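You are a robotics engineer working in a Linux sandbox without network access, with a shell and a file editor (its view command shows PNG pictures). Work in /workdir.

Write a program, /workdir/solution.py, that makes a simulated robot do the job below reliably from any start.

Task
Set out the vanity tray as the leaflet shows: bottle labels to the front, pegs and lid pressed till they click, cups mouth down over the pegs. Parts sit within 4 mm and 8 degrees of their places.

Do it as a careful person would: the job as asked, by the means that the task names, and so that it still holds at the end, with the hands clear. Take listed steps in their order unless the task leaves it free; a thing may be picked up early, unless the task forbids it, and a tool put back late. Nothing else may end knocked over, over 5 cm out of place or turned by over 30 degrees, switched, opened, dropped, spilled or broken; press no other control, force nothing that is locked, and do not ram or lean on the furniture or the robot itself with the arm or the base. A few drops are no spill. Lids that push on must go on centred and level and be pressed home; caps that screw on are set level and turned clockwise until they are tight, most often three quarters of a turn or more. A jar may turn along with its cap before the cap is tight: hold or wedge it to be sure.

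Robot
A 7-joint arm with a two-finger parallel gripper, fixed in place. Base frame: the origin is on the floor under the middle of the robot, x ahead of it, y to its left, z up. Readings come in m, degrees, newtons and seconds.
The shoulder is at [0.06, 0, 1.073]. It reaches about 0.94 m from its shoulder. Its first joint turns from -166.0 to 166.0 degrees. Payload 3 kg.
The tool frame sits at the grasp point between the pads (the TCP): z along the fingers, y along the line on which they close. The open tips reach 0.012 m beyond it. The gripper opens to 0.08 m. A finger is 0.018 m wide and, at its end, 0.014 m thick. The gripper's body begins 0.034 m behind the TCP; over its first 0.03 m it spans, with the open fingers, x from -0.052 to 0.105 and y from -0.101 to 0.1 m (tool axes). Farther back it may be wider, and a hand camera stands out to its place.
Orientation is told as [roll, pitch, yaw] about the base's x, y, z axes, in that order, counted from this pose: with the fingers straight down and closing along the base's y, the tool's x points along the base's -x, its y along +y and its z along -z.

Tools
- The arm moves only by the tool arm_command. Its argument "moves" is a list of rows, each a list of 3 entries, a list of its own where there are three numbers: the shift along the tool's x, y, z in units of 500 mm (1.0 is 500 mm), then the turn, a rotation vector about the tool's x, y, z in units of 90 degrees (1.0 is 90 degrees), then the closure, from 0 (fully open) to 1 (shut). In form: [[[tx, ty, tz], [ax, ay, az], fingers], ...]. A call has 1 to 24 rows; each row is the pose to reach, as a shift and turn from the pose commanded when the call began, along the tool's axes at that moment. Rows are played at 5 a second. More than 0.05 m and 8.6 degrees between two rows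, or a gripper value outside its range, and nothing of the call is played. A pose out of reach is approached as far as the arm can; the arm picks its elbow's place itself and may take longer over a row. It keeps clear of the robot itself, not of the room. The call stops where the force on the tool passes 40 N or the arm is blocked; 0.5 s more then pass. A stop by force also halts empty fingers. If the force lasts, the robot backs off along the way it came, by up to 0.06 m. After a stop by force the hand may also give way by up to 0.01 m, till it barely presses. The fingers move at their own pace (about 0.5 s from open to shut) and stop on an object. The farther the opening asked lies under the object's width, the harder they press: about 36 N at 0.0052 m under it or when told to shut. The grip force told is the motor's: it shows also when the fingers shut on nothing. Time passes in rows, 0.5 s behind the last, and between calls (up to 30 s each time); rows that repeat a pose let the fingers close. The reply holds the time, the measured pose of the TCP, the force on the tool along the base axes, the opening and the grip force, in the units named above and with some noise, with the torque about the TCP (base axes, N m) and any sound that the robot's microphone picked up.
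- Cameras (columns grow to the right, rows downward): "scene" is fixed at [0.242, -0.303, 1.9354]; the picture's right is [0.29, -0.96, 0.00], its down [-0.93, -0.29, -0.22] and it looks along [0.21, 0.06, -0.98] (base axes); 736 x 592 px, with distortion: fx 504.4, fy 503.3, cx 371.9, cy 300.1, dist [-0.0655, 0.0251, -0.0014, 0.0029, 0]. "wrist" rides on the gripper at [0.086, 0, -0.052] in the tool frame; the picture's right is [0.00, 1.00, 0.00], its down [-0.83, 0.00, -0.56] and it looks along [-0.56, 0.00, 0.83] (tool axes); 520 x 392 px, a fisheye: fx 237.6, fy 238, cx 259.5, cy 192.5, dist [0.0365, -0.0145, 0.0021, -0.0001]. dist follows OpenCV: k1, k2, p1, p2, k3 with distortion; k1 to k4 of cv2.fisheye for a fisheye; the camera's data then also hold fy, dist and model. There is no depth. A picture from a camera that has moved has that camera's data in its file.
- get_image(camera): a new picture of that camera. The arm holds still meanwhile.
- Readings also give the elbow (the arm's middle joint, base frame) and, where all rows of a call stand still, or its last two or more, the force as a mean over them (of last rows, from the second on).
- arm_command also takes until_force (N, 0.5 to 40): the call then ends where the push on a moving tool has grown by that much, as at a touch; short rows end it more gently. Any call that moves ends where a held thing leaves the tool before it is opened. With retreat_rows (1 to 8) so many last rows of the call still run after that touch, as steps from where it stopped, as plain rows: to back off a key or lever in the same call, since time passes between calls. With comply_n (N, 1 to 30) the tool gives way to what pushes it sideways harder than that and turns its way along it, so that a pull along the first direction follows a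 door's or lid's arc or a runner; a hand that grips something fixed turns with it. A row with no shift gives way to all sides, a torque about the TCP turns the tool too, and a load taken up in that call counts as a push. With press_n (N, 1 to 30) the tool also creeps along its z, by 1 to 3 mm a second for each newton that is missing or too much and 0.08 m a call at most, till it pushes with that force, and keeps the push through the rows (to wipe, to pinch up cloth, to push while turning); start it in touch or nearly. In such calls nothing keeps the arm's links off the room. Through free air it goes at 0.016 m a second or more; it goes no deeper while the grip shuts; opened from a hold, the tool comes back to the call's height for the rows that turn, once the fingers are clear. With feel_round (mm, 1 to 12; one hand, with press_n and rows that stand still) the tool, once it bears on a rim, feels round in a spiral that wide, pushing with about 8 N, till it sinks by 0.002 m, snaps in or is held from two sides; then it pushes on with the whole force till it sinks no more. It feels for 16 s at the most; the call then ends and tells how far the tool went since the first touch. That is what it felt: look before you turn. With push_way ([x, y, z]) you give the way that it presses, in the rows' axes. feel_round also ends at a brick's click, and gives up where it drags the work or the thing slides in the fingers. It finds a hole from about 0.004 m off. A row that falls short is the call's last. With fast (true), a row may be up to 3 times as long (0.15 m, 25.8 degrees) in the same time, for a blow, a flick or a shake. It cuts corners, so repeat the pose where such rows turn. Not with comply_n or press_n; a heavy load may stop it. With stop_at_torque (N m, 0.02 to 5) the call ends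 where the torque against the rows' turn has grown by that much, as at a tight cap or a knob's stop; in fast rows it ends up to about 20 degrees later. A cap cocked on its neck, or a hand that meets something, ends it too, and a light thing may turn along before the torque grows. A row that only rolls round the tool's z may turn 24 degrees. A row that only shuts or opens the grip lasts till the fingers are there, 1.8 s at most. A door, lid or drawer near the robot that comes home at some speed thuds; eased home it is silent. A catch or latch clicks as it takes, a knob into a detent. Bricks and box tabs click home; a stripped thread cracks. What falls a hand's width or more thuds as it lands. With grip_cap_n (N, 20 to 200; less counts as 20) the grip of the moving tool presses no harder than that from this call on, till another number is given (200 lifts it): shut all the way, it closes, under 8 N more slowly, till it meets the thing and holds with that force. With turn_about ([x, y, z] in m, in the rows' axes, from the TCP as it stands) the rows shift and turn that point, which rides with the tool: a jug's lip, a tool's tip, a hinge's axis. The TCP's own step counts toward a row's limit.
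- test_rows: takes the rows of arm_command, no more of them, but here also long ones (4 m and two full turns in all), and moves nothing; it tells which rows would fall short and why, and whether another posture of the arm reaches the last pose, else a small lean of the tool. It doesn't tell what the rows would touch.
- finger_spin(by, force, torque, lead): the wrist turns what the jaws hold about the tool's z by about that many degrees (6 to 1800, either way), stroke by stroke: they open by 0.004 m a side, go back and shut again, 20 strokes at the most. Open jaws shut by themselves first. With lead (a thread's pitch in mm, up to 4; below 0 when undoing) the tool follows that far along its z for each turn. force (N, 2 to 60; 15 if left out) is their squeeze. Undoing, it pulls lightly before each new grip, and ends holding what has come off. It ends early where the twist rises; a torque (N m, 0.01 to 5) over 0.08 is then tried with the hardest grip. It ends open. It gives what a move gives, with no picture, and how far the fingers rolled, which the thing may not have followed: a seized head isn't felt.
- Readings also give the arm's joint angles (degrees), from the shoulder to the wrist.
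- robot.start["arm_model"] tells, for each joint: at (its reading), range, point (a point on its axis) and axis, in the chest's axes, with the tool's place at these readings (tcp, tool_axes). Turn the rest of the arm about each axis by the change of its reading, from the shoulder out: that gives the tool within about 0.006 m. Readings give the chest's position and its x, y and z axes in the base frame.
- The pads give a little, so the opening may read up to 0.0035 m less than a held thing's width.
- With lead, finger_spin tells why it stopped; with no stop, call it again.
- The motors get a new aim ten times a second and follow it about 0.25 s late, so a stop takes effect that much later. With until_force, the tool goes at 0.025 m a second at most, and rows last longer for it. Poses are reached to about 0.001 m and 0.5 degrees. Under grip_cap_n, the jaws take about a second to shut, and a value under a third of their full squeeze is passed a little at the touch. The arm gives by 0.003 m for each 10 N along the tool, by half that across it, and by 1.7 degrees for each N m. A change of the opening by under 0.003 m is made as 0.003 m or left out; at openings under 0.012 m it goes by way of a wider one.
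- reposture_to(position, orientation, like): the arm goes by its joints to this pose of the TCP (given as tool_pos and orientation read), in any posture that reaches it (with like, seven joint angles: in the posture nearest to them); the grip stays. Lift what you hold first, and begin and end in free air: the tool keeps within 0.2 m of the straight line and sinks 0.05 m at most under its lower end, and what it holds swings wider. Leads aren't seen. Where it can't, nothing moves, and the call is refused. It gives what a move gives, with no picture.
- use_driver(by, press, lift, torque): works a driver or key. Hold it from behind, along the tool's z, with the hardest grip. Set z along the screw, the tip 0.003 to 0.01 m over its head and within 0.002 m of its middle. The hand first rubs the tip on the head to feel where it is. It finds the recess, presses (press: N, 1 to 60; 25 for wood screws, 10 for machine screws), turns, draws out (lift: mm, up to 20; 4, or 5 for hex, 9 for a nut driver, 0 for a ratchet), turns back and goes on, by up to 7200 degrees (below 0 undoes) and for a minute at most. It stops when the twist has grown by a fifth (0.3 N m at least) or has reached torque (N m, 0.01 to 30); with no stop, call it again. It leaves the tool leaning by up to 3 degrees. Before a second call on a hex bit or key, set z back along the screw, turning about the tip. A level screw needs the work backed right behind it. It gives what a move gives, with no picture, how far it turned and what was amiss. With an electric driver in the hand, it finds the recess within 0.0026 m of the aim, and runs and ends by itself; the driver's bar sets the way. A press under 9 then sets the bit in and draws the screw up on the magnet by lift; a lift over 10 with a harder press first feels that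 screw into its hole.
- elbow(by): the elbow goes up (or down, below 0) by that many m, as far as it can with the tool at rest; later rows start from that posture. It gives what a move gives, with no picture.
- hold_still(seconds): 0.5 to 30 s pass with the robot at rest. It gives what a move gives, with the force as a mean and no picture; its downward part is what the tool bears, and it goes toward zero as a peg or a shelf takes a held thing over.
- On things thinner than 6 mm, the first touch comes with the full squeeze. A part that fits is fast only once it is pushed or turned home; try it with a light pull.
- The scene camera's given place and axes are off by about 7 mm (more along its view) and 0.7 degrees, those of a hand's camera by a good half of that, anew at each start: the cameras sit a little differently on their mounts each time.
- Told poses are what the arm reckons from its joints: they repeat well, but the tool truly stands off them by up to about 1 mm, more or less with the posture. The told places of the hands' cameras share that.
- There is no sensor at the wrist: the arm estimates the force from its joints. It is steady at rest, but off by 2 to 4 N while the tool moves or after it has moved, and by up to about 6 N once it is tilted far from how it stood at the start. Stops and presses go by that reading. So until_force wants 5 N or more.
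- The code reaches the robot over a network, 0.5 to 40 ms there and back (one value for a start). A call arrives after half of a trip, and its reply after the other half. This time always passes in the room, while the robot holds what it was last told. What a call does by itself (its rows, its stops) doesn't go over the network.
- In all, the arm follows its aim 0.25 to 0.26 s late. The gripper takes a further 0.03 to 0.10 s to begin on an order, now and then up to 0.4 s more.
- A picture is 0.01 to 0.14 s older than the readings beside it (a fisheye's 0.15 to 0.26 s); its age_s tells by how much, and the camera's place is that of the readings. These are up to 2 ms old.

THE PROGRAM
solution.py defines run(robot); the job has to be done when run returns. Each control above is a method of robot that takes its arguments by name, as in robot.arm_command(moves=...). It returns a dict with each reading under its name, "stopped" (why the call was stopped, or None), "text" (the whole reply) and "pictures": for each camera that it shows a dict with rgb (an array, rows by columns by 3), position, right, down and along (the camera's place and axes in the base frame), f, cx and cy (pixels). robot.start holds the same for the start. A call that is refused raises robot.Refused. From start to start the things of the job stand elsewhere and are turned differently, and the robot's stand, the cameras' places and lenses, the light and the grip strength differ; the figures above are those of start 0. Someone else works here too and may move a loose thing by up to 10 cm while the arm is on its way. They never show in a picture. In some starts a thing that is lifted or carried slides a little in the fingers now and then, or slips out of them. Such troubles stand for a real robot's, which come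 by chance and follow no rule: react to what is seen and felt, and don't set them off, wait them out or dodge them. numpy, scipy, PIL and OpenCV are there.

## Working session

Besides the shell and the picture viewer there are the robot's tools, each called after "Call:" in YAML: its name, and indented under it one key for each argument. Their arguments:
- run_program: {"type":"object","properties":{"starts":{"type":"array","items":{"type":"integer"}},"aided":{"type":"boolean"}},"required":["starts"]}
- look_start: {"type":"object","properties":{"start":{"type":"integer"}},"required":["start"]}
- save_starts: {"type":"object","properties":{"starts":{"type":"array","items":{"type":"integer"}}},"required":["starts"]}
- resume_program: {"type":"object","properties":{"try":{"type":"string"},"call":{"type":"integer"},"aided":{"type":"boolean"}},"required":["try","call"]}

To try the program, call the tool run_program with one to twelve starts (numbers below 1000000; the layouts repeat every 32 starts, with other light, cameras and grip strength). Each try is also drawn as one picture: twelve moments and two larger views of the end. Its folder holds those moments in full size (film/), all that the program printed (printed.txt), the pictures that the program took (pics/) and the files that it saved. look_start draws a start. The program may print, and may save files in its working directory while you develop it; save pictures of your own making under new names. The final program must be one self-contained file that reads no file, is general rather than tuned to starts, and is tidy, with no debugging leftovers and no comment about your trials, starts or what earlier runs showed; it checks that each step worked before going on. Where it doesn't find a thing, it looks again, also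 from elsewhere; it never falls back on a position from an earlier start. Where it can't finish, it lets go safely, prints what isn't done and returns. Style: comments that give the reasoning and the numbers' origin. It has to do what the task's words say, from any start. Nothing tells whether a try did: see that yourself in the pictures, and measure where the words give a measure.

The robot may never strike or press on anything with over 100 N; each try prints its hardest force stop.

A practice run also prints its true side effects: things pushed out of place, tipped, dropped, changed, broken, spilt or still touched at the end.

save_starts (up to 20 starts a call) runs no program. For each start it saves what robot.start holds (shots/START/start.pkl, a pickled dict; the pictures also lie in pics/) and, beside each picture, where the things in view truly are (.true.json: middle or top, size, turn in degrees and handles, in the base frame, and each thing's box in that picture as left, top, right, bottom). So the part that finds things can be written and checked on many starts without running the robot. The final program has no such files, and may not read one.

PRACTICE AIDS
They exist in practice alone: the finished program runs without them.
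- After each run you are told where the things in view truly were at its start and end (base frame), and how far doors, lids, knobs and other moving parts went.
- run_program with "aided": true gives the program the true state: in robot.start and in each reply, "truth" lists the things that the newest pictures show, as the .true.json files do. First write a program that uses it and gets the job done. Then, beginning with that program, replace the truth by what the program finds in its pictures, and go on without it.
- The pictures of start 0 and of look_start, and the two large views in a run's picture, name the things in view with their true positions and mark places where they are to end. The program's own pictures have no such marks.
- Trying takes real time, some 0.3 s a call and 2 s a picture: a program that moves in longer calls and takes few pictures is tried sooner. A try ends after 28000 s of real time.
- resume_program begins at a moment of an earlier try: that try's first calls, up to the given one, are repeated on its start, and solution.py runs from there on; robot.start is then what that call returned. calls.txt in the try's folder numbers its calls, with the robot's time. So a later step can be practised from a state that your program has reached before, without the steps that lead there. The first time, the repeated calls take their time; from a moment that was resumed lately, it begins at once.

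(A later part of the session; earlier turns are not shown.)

View /tmp/soap.png

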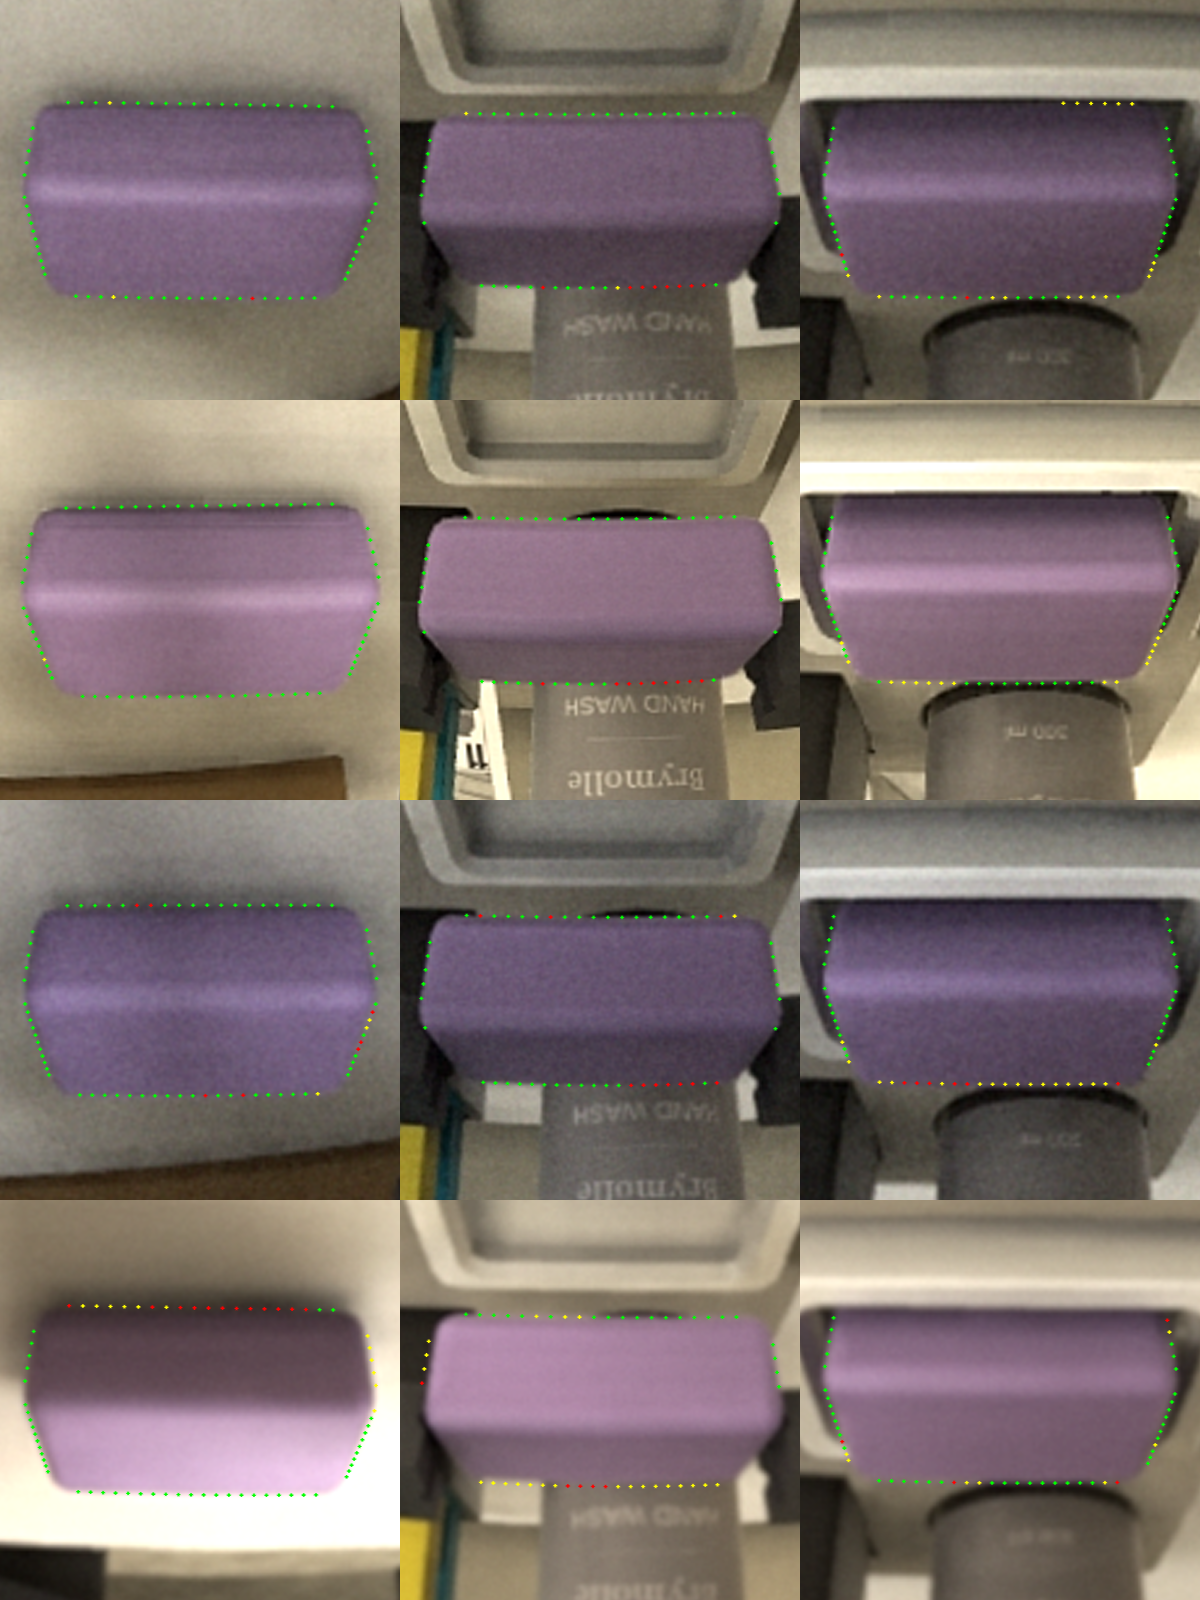

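```bash
cd /workdir; wc -l src/*.py; cat src/a_geom.py src/c_parts.py
```

```text
   256 src/a_geom.py
   160 src/b_view.py
   284 src/c_parts.py
   526 src/d_find.py
   245 src/e_arm.py
   480 src/f_plan.py
   623 src/g_job.py
    11 src/z_run.py
  2585 total
"""Sets out the vanity tray as its leaflet shows.

The hand's camera is first calibrated on the tray. Each part is then found by laying a model of its
edges on pictures from several sides. In the leaflet's order, each is taken with the grip that leaves
the hand most room, measured again in the fingers, and lowered into its seat by touch; pegs and lid
are pressed till they click. Every step is checked by a picture or a reading. What has been moved, or
has slipped out of the fingers, is sought anew and picked up however it lies.
"""

from dataclasses import dataclass, replace
from functools import cache, cached_property
from itertools import product

import cv2
import numpy as np
from scipy.ndimage import gaussian_filter1d, grey_closing
from scipy.spatial import ConvexHull, Delaunay
from scipy.spatial.transform import Rotation

MM = 1e-3
DEG = np.pi / 180
UP = np.array([0.0, 0.0, 1.0])


# ----------------------------------------------------------------------------------------------
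# Poses, as 4 x 4 matrices
# ----------------------------------------------------------------------------------------------

def pose(position=(0, 0, 0), axes=None):
    T = np.eye(4)
    T[:3, 3] = position
    if axes is not None:
        T[:3, :3] = axes
    return T


def rotation(vector):
    return cv2.Rodrigues(np.asarray(vector, float))[0]


def upright(x, y, z, yaw=0.0):
    return pose((x, y, z), rotation((0, 0, yaw)))


def inverse(T):
    return np.linalg.inv(T)


def transform(T, points):
    return np.asarray(points) @ T[:3, :3].T + T[:3, 3]


def shifted(T, shift):
    return pose(T[:3, 3] + shift, T[:3, :3])


def stepped(step):
    """The pose that a shift and a rotation vector (six numbers) lead to."""
    return pose(step[:3], rotation(step[3:6]))


def nudged(T, step):
    """T after a small shift and turn in the base's axes, about its own origin."""
    return pose(T[:3, 3] + step[:3], rotation(step[3:6]) @ T[:3, :3])


def swung(T, pivot, angle):
    """T after a turn about the vertical through the pivot."""
    return upright(*pivot, angle) @ pose(-pivot) @ T


def between(A, B, share):
    """The pose so far along the straight way from A to B."""
    turn = Rotation.from_matrix(A[:3, :3].T @ B[:3, :3]).as_rotvec()
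    return pose(A[:3, 3] + share * (B[:3, 3] - A[:3, 3]), A[:3, :3] @ rotation(share * turn))


def yaw_of(T):
    return np.arctan2(T[1, 0] - T[0, 1], T[0, 0] + T[1, 1])


def lean_of(T):
    return np.arccos(np.clip(T[2, 2], -1, 1))


def lying(T):
    return lean_of(T) > 45 * DEG


def wrap(angle, period=2 * np.pi):
    return (angle + period / 2) % period - period / 2


def unit(vectors):
    return vectors / (np.linalg.norm(vectors, axis=-1, keepdims=True) + 1e-12)


def gap(A, B):
    """Distance and angle between two poses."""
    turn = Rotation.from_matrix(A[:3, :3].T @ B[:3, :3])
    return np.linalg.norm(A[:3, 3] - B[:3, 3]), turn.magnitude()


# ----------------------------------------------------------------------------------------------
# Shapes: convex solids (what hides and what collides) and edges (what a picture shows)
# ----------------------------------------------------------------------------------------------

def circle(radius, z, x=0.0, y=0.0, sides=32):
    angle = np.arange(sides) * 2 * np.pi / sides
    return np.stack([x + radius * np.cos(angle), y + radius * np.sin(angle), np.full(sides, z)], 1)


def rectangle(length, width, z, x=0.0, y=0.0):
    signs = np.array([[-1, -1, 0], [1, -1, 0], [1, 1, 0], [-1, 1, 0]])
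    return signs * [length / 2, width / 2, 0] + [x, y, z]


class Shape:
    """A thing's form. It is built in millimetres and kept in metres, with z up from its foot."""

    def __init__(self):
        self.solids = []                # (corners, face planes) of each convex piece ...
        self.pockets = []               # ... and of each one that is cut out of them
        self.points = np.zeros((0, 3))  # samples on its fixed edges ...
        self.tangents = np.zeros((0, 3))
        self.hollow = np.zeros(0, bool)  # ... and whether they rim a hollow, which looks darker
        self.cones = []                 # round walls, whose outline depends on the viewpoint ...
        self.bevels = []                # ... as does that of rounded edges

    def solid(self, *rings, cut=False):
        corners = np.vstack(rings) * MM
        planes = np.unique(ConvexHull(corners).equations.round(6), axis=0)
        (self.pockets if cut else self.solids).append((corners, planes))
        return self

    def _edge(self, points, tangents, hollow):
        self.points = np.vstack([self.points, points * MM])
        self.tangents = np.vstack([self.tangents, unit(tangents)])
        self.hollow = np.append(self.hollow, np.full(len(points), hollow))
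        return self

    def line(self, a, b, hollow=False, spare=2.5, spacing=3.0):
        """A straight edge. Its ends are spared, since corners are rounded and blurred."""
        a, b = np.array(a, float), np.array(b, float)
        length = np.linalg.norm(b - a)
        if length <= 2 * spare:
            return self
        along = np.linspace(spare, length - spare, int(np.clip(length / spacing, 2, 30)))
        return self._edge(a + np.outer(along / length, b - a), np.tile(b - a, (len(along), 1)), hollow)

    def outline(self, corners, **style):
        for a, b in zip(corners, np.roll(corners, -1, 0)):
            self.line(a, b, **style)
        return self

    def ring(self, radius, z, x=0.0, y=0.0, hollow=False):
        points = circle(radius, z, x, y, int(np.clip(2.2 * radius, 16, 56)))
        return self._edge(points, np.cross(UP, points - [x, y, z]), hollow)

    def box(self, length, width, height, foot=0.0, spare=2.5):
        low, high = rectangle(length, width, foot), rectangle(length, width, height)
        for a, b in zip(low, high):
            self.line(a, b, spare=spare)
        return self.solid(low, high).outline(low, spare=spare).outline(high, spare=spare)

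    def rounded_box(self, length, width, height, radii, spacing):
        """A box whose lower, upright and upper edges are rounded with these radii."""
        half, corners = np.array([length, width, height]) / 2, []
        for way in np.array([way for way in product((-1, 0, 1), repeat=3) if way.count(0) == 1]):
            radius, tangent = radii[way[2] + 1], 1.0 - np.abs(way)
            reach = half @ tangent - max(radii)
            along = np.linspace(-reach, reach, int(2 * reach / spacing) + 1)
            axis = way * (half - radius) + half[2] * UP + np.outer(along, tangent)
            self.bevels.append((axis * MM, tangent, unit(way), radius * MM))
            corners += [axis[[0, -1]] + radius * normal for normal in np.diag(way)]
        return self.solid(*corners)

    def lathe(self, profile, rings=()):
        """A turned body through the given (radius, height) pairs; rings are its visible creases."""
        for (r0, z0), (r1, z1) in zip(profile, profile[1:]):
            if z1 > z0:
                self.solid(circle(r0, z0, sides=20), circle(r1, z1, sides=20))
                if z1 - z0 >= 6:
                    self.cones.append(np.array([r0, z0, r1, z1]) * MM)
        for radius, z in rings:
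            self.ring(radius, z)
        return self

    def edges(self, eye):
        """Edge samples (points, tangents, hollow) as seen from eye, all in the shape's own frame."""
        points, tangents = [self.points], [self.tangents]
        bearing, reach = np.arctan2(eye[1], eye[0]), np.hypot(eye[0], eye[1])
        for r0, z0, r1, z1 in self.cones:
            # Sight lines graze a cone where cos(angle) = its radius at eye level / the eye's reach.
            level = r0 + (r1 - r0) * (eye[2] - z0) / (z1 - z0)
            if abs(level) < 0.95 * reach:
                share = np.linspace(0.08, 0.92, int(np.clip((z1 - z0) / (3 * MM), 3, 24)))[:, None]
                for angle in bearing + np.arccos(level / reach) * np.array([-1, 1]):
                    out = np.array([np.cos(angle), np.sin(angle), 0])
                    a, b = r0 * out + z0 * UP, r1 * out + z1 * UP
                    points.append(a + share * (b - a))
                    tangents.append(np.tile(unit(b - a), (len(share), 1)))
        for axis, tangent, bulge, radius in self.bevels:
            # It makes a sharp line only where sight lines graze it.
            side = unit(np.cross(tangent, axis[0] - eye))
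            if abs(side @ bulge) > np.cos(45 * DEG):
                points.append(axis + radius * side * np.sign(side @ bulge))
                tangents.append(np.tile(tangent, (len(axis), 1)))
        points = np.vstack(points)
        return points, np.vstack(tangents), np.pad(self.hollow, (0, len(points) - len(self.hollow)))

    def entry(self, starts, ends, grow):
        """The share of each segment at which it enters the shape, grown by so much (else inf)."""
        starts = np.broadcast_to(starts, ends.shape)
        span = ends - starts
        way = unit(span)

        def crossings(pieces, grow):
            for corners, planes in pieces:
                middle = corners.mean(0)
                size = np.linalg.norm(corners - middle, axis=1).max() + abs(grow)
                to_middle = middle - starts
                passing = (to_middle ** 2).sum(1) - (to_middle * way).sum(1) ** 2
                near = np.flatnonzero(passing < size ** 2)
                if len(near):
                    rate = span[near] @ planes[:, :3].T
                    room = grow - planes[:, 3] - starts[near] @ planes[:, :3].T
                    cut = room / np.where(rate == 0, 1e-12, rate)
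                    enter = np.maximum(np.where(rate < 0, cut, 0).max(1), 0)
                    yield near, enter, np.minimum(np.where(rate >= 0, cut, 1).min(1), 1)

        first = np.full(len(ends), np.inf)
        for near, enter, leave in crossings(self.solids, grow):
            first[near] = np.minimum(first[near], np.where(enter < leave, enter, np.inf))
        for near, enter, leave in crossings(self.pockets, -grow):
            within = (enter <= first[near]) & (first[near] < leave)
            first[near[within]] = np.where(leave < 1, leave, np.inf)[within]
        return first

    def hides(self, eye, points, grow):
        return np.isfinite(self.entry(eye, points, grow))

    def corners(self):
        return np.vstack([corners for corners, _ in self.solids])

    @cache
    def skin(self, spacing):
        """Points all over the surface, about so far apart."""
        points = []
        for corners, _ in self.solids:
            for a, b, c in corners[ConvexHull(corners).simplices]:
                n = int(max(np.linalg.norm([a - b, b - c, c - a], axis=1)) / spacing) + 1
                i, j = np.array([(i, j) for i in range(n + 1) for j in range(n + 1 - i)]).T / n
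                points.append(a + np.outer(i, b - a) + np.outer(j, c - a))
        points = np.vstack([self.corners()] + points)
        return points[np.unique(np.round(points / spacing), axis=0, return_index=True)[1]]


# ----------------------------------------------------------------------------------------------
# The set. Sizes (mm) and colours were measured on the parts; fronts are towards their own -y.
# ----------------------------------------------------------------------------------------------

COUNTER = 0.74          # the counter's nominal height; the calibration measures it anew
TRAY_TOP, TRAY_FLOOR = 20, 10
CADDY_TOP, CELL_FLOOR = 62, 5
DISH_TOP, DISH_FLOOR = 22, 14
PEG_X = (93.8, 174.4)
BOTTLE_X = (-84.1, -39.1, 5.9, 50.9)
BACK_ROW, FRONT_ROW, SLOT = 40.1, -49.7, (144.1, -54.6)
# The caddy's cells: x, y, length, width.
CELLS = {"yellow carton": (-23.2, -13.4, 42.5, 19), "pink carton": (23.2, -13.4, 42.5, 19),
         "teal kit": (-31.3, 12.6, 28.4, 19.6), "comb": (0, 12.6, 28.4, 15.7),
         "orange kit": (31.3, 12.6, 28.4, 19.6)}


def tray_shape():
    shape = Shape().solid(rectangle(440, 180, 0), rectangle(440, 180, TRAY_TOP))
    shape.outline(rectangle(438, 179, TRAY_TOP - 0.7), spare=12, spacing=12)
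    rounds = [(30, -174, BACK_ROW), (25, 22.9, BACK_ROW)] + [(38.6, x, BACK_ROW) for x in PEG_X]
    levels = (TRAY_FLOOR, TRAY_TOP + 5)
    for radius, x, y in rounds + [(15, x, FRONT_ROW) for x in BOTTLE_X]:
        shape.ring(radius, TRAY_TOP, x, y, hollow=True)
        shape.solid(*(circle(radius, z, x, y, sides=12) for z in levels), cut=True)
    for length, width, x, y in [(102.2, 60.2, -74, BACK_ROW), (84.2, 58.2, -164, FRONT_ROW),
                                (62, 4.7, *SLOT)]:
        shape.outline(rectangle(length, width, TRAY_TOP, x, y), hollow=True, spacing=4)
        shape.solid(*(rectangle(length, width, z, x, y) for z in levels), cut=True)
    return shape


def caddy_shape():
    foot, top = rectangle(99.6, 57.6, 0), rectangle(99.6, 57.6, CADDY_TOP)
    shape = Shape().solid(foot, top).outline(foot, spare=5).outline(top, spare=5)
    for x, y, length, width in CELLS.values():
        shape.outline(rectangle(length, width, CADDY_TOP, x, y), hollow=True)
    return shape


def rack_shape():
    shape = Shape().box(309, 49, 35, spare=5)
    for x in (-45, 12):                             # two cells that stay empty
        shape.outline(rectangle(41.5, 17.5, 35, x), hollow=True)
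    return shape


def on_leaflet(*places):
    """Points of the sheet, which leans back by 30 degrees, from their x and their way up it."""
    return np.array([(x, up * np.cos(60 * DEG), 6.6 + up * np.sin(60 * DEG)) for x, up in places])


def leaflet_shape():
    face = on_leaflet((-210, 0), (210, 0), (210, 300), (-210, 300))
    return Shape().solid(face, rectangle(420, 170, 0, y=83)).outline(face, spacing=12)


def dispenser_shape():
    shape = Shape().lathe([(28.8, 0), (28.8, 115), (25, 127), (16, 138), (16, 152.5), (4, 152.5),
                           (4, 179), (11.7, 179), (11.7, 189.5)],
                          [(28.8, 1), (16, 152.5), (11.7, 179), (11.7, 189.5)])
    shape.solid(rectangle(7.6, 27, 184, y=-23.5), rectangle(1, 27, 187.5, y=-23.5))     # the spout
    for x in (-3.8, 3.8):
        shape.line((x, -11, 184), (x, -37, 184), spacing=1.5)
    return shape


def jar_shape():
    shape = Shape().lathe([(24, 0), (24, 55)], [(24, 0), (23.9, 55), (17.8, 45.2)])     # the last: its cotton pads
    return shape.solid(circle(21, 45, sides=20), circle(21, 60, sides=20), cut=True)


def sign_shape():
    shape = Shape().box(59.2, 3, 79.6, foot=0.4)    # its rounded edges make it look smaller than it is
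    for x in (-30, 30):     # seen edge on, as it is in the hand, only its ends tell where it is
        for z in (0, 80):
            shape.line((x, -1.5, z), (x, 1.5, z), spare=0.9, spacing=0.7)
    return shape


def dish_shape():
    shape = Shape().rounded_box(82, 56.2, 22.4, (3.1, 6, 1.7), spacing=3)
    shape.outline(rectangle(67.6, 45.4, 22.4), spare=5).outline(rectangle(61, 38.5, 14.6), spare=4)
    return shape.solid(rectangle(61.5, 39, DISH_FLOOR), rectangle(71, 49, 26), cut=True)


@dataclass
class Hold:
    """A way to take a part from above. At yaw 0 the fingers close along its y, the camera at -x."""
    width: float            # of the part between the pads
    tips: float             # how low the finger tips go on it
    yaws: tuple = tuple(range(0, 360, 15))
    x: float = 0
    slack: float = 0        # how far the hand may also be off that place, along the pads
    spare: float = 6        # between each open pad and the part
    cost: float = 0
    final: bool = True      # fit for seating the part, not only for setting it aside
    tilts: tuple = (0, 8, -8, 16, -16, 24, -24, 32, -32, 40, -40, 48, -48, 56, -56)


ACROSS, LENGTHWISE = (0, 180), (90, 270)
ON_SIDE, ON_A_FACE = ((90, 0),), ((90, 90), (90, 0))


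@dataclass(eq=False)
class Kind:
    """What all parts of one sort share."""
    shape: Shape
    period: float           # the turn (degrees) after which its form is the same; 0 if it is round
    core: list              # inner points at which its colour shows from above
    holds: list = ()
    wobble: float = 0       # the planner's cost of standing it on the bare counter
    squeeze: float = 200    # the most that the fingers may press it with (N); 200 is no limit
    dent: float = 0         # if even 20 N would crush it: how far the fingers may press it in
    alike: tuple = (0,)     # the turns (degrees) after which it looks nearly the same from afar
    lies: tuple = ()        # how it can lie once it has fallen over: tipped and spun by so many degrees
    waists: tuple = ()      # the places (mm) along its axis where it can be gripped then ...
    flanks: tuple = ()      # ... and where its colour shows, if a label is at those

    @property
    def length(self):
        return self.shape.corners()[:, 2].max()

    def middle(self, T):
        return transform(T, self.length / 2 * UP)

    def end_for_end(self, T):
        return T @ pose(self.length * UP, rotation((0, np.pi, 0)))

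    def doubles(self, T):
        """T, and the poses that look nearly the same from afar."""
        spun = [T @ upright(0, 0, 0, turn * DEG) for turn in self.alike]
        return spun + [self.end_for_end(T)] * bool(lying(T) and self.shape.cones)

    def colour_points(self, T):
        """Where its colour shows when it is at T."""
        points = np.outer(self.flanks or self.waists, UP) if lying(T) and self.waists else self.core
        return transform(T, np.reshape(points, (-1, 3)) * MM)

    def resting(self, tip=0, spin=0, level=0):
        """Its pose over the origin: spun about its axis, tipped towards x, and borne at this level (mm)."""
        T = pose(axes=rotation((0, tip * DEG, 0)) @ rotation(spin * DEG * UP))
        corners = transform(T, self.shape.corners())
        low, high = corners.min(0), corners.max(0)
        return shifted(T, (-(low[0] + high[0]) / 2, 0, level * MM - low[2]))


def along_x(z, *places):
    return [(x, 0, z) for x in places]


def round_z(radius, z):
    return circle(radius, z, sides=4).tolist()


def turned(profile, rings):
    return Shape().lathe(profile, rings)


TRAY = Kind(tray_shape(), 360, [])
LEAFLET = Kind(leaflet_shape(), 360,        # its colour is that of its darkest pictures
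               on_leaflet((100, 36), (145, 36), (190, 36), (-15, 29), (55, 20), (-160, 136)))
RACK = Kind(rack_shape(), 360, along_x(34, -148, -74, -16, 148))
BLOCK = Kind(Shape().box(99.5, 39.5, 20), 180, along_x(20, -42, 0, 42))
PEG = Kind(turned([(4.8, 0), (4.8, 6), (7.8, 6), (7.8, 58.6), (5, 61.8)],
                  [(4.6, 0.1), (7.6, 6.2), (7.8, 58.6), (5, 61.8)]), 0,
           along_x(52, -3, 3) + along_x(36, -3, 3), [Hold(16, 42, slack=6)], wobble=4,
           lies=ON_SIDE, waists=(53, 46, 36, 26, 15))
CUP = Kind(turned([(36, 0), (36, 4), (34.3, 4), (26.3, 85.3)], [(26.3, 85.3), (33.6, 12.5)]), 0,
           round_z(14, 84), [Hold(59, 52, slack=5)], dent=4, lies=((96.8, 0),), waists=(62, 50, 34, 16))
JAR = Kind(jar_shape(), 0, round_z(22, 54),
           [Hold(48, 37, slack=6), Hold(48, 44, cost=0.5)], lies=ON_SIDE, waists=(46, 30))
LID = Kind(turned([(16.8, 0), (17, 9), (23.5, 9), (23.5, 12.6), (7.9, 12.6), (7.9, 26.2), (5.9, 28.2)],
                  [(16.8, 0.2), (23.5, 9.1), (23.4, 12.9), (7.9, 26.2), (5.9, 28.2)]), 0,
           round_z(15, 11), [Hold(16, 14.8)], lies=((139, 0),), waists=(10.8,))
CADDY = Kind(caddy_shape(), 360, along_x(CADDY_TOP - 1, -47, -15, 15, 47),
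             [Hold(58, 44, ACROSS, slack=20), Hold(58, 52, ACROSS, slack=20, cost=1),
              Hold(58, 44, ACROSS, slack=42, cost=2, final=False)],
             alike=(0, 180), lies=ON_A_FACE, waists=(44, 18))
CARTON = Kind(Shape().box(39.8, 16, 100, foot=1.5), 180, along_x(100, -12, 0, 12),
              [Hold(16, 80, ACROSS, slack=12), Hold(40, 80, LENGTHWISE, cost=1),
               Hold(16, 90, ACROSS, slack=18, cost=2, final=False),
               Hold(40, 90, LENGTHWISE, slack=6, cost=2, final=False)],
              squeeze=20, lies=ON_A_FACE, waists=(88, 70, 55, 40, 12))
KIT = Kind(Shape().box(26, 17, 190, foot=1.5), 180, along_x(190, -6, 6), [Hold(17, 168, ACROSS)], wobble=4, squeeze=20,
           lies=ON_A_FACE, waists=(176, 150, 105, 80, 50, 20))
COMB = Kind(Shape().box(26, 13, 150, foot=1.5), 180, along_x(120, -6, 6), [Hold(13, 131, ACROSS)], wobble=4, squeeze=20,
            lies=ON_A_FACE, waists=(137, 110, 75, 45, 15))
DISPENSER = Kind(dispenser_shape(), 360, round_z(8, 152) + round_z(5, 188),
                 [Hold(23.4, 174, LENGTHWISE), Hold(23.4, 174, (70, 110, 250, 290), cost=0.5)],
                 alike=tuple(range(0, 360, 4)), lies=ON_SIDE, waists=(104, 85, 50), flanks=(5, 132, 146, 184))
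DISH = Kind(dish_shape(), 180, along_x(22, -37, -15, 15, 37),
            [Hold(9, 17, LENGTHWISE, x, slack=7, tilts=(0, 8, -8, 16, -16)) for x in (-36.5, 36.5)]
            + [Hold(56, 8, ACROSS, slack=22)])
SOAP = Kind(Shape().box(52.3, 30.5, 19.5, foot=1.2, spare=5), 180, along_x(20, -16, 0, 16),
            [Hold(54, 9.5, LENGTHWISE, slack=7), Hold(34, 9.5, ACROSS, slack=15),
             Hold(34, 12.5, ACROSS, slack=15, cost=3)])
# A bottle is seated with the camera before its label, so that the label's way can be measured.
BOTTLE = Kind(turned([(14, 0), (14, 63), (10.4, 67), (10.4, 83.5)], [(13.9, 1.5), (10, 83.5)]), 0, round_z(3, 82),
              [Hold(20, 68, (90,), spare=4), Hold(20, 68, (75, 105), spare=4, cost=0.5),
               Hold(20, 68, (60, 120), spare=4, cost=2), Hold(20, 68, final=False)],
              lies=ON_SIDE, waists=(76, 54, 34, 14), flanks=(76, 70, 12))
SIGN = Kind(sign_shape(), 180, along_x(79.2, -18, 0, 18), [Hold(3, 62, ACROSS), Hold(3, 69, ACROSS, cost=3)],
            wobble=np.inf, lies=((90, 90),), waists=(72, 56, 20))


@dataclass(eq=False)
class Thing:
    name: str
    kind: Kind
    colour: tuple = None    # as View.tint gives it
    home: tuple = None      # a part that comes in a holder: the holder's name, and x and z in it
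    seat: tuple = None      # what it goes into: that thing's name, and x, y and z of its foot there
    depth: float = 10       # how far its foot goes under the rim of its seat
    turns: tuple = (0,)     # the ways (degrees) that it may face in its seat
    clicks: bool = False    # whether it has to be pressed home ...
    clicked: bool = False   # ... and whether that has been heard
    covers: str = None      # what must be in place under it
    lines: list = ()        # a bottle: the height (mm) and half width (degrees) of each line of print
    pose: np.ndarray = None
    host: "Thing" = None    # what it stands in now
    seated: bool = False
    failed: tuple = ()      # the grips that led to trouble
    label: np.ndarray = 0   # a bottle: the misfit of each turn of its label, from all pictures so far


@dataclass
class Place:
    """Where a part can stand: in the frame of the thing that holds it, or else on the counter."""
    local: np.ndarray
    host: Thing = None
    depth: float = 0        # how far (m) its foot goes under the host's rim

    @property
    def pose(self):
        return self.local if self.host is None else self.host.pose @ self.local

    def snug(self, kind):
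        """Whether a part of this kind has so little play here that it may land on the rim."""
        return self.host is not None and kind not in (CUP, SOAP)


WHITE, BLACK, YELLOW = (0, -0.02, 0), (0.02, -0.04, -1.4), (0.08, -0.56, -0.15)


def make_things():
    """The furniture, and then the parts in the leaflet's order."""
    any_way, either = tuple(range(0, 360, 15)), (0, 180)

    def on_tray(x, y, z=TRAY_FLOOR):
        return "tray", x, y, z

    def in_caddy(name, kind, colour, home=None):
        return Thing(name, kind, colour, home and ("rack", home, 5),
                     ("caddy", *CELLS[name][:2], CELL_FLOOR), CADDY_TOP - CELL_FLOOR, either)

    sides = list(zip(("left", "right"), (-25, 25), PEG_X))
    bottles = [("shampoo", (0.35, -0.33, -0.1), [(37.7, 52)]), ("conditioner", WHITE, [(37.5, 50)]),
               ("shower gel", (-0.36, -0.32, -0.4), [(40, 45), (34.5, 21)]),
               ("body lotion", (-0.21, 0.32, -0.2), [(39.7, 28), (34.5, 37)])]
    return {thing.name: thing for thing in [
        Thing("tray", TRAY), Thing("leaflet", LEAFLET, (0.03, -0.06, -0.9)),
        Thing("rack", RACK, (0.2, -0.24, -0.3)), Thing("peg block", BLOCK, (0.19, -0.2, -0.42)),
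        *[Thing(f"{side} peg", PEG, (0.2, -0.5, -0.45), ("peg block", home, 14),
                on_tray(x, BACK_ROW, 4), 6, any_way, clicks=True) for side, home, x in sides],
        *[Thing(f"{side} cup", CUP, WHITE, seat=on_tray(x, BACK_ROW), turns=any_way, covers=f"{side} peg")
          for side, _, x in sides],
        Thing("jar", JAR, (-0.1, -0.06, -0.6), seat=on_tray(22.9, BACK_ROW), turns=any_way),
        Thing("lid", LID, (0.2, -0.21, -0.36), None, ("jar", 0, 0, 47.5), 7.5, any_way, clicks=True),
        Thing("caddy", CADDY, BLACK, seat=on_tray(-74, BACK_ROW)),
        in_caddy("yellow carton", CARTON, YELLOW),
        in_caddy("pink carton", CARTON, (0.25, 0.05, -0.12)),
        # With both kits beside it, in the rack or in the caddy, the hand can't get down to the comb.
        in_caddy("orange kit", KIT, (0.37, -0.3, -0.12), home=51),
        in_caddy("comb", COMB, (-0.06, -0.03, -0.6), home=85),
        in_caddy("teal kit", KIT, (-0.5, 0.12, -0.3), home=125),
        Thing("dispenser", DISPENSER, BLACK, seat=on_tray(-174, BACK_ROW)),
        Thing("dish", DISH, WHITE, seat=on_tray(-164, FRONT_ROW), turns=either),
        Thing("soap", SOAP, (0.12, 0.26, -0.2), None, ("dish", 0, 0, DISH_FLOOR), DISH_TOP - DISH_FLOOR, either),
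        *[Thing(name, BOTTLE, colour, seat=on_tray(x, FRONT_ROW), lines=[(49.7, 37), *title, (27, 25)])
          for (name, colour, title), x in zip(bottles, BOTTLE_X)],
        Thing("sign", SIGN, (0.03, -0.09, -0.15), ("rack", -112, 5), on_tray(*SLOT))]}
```

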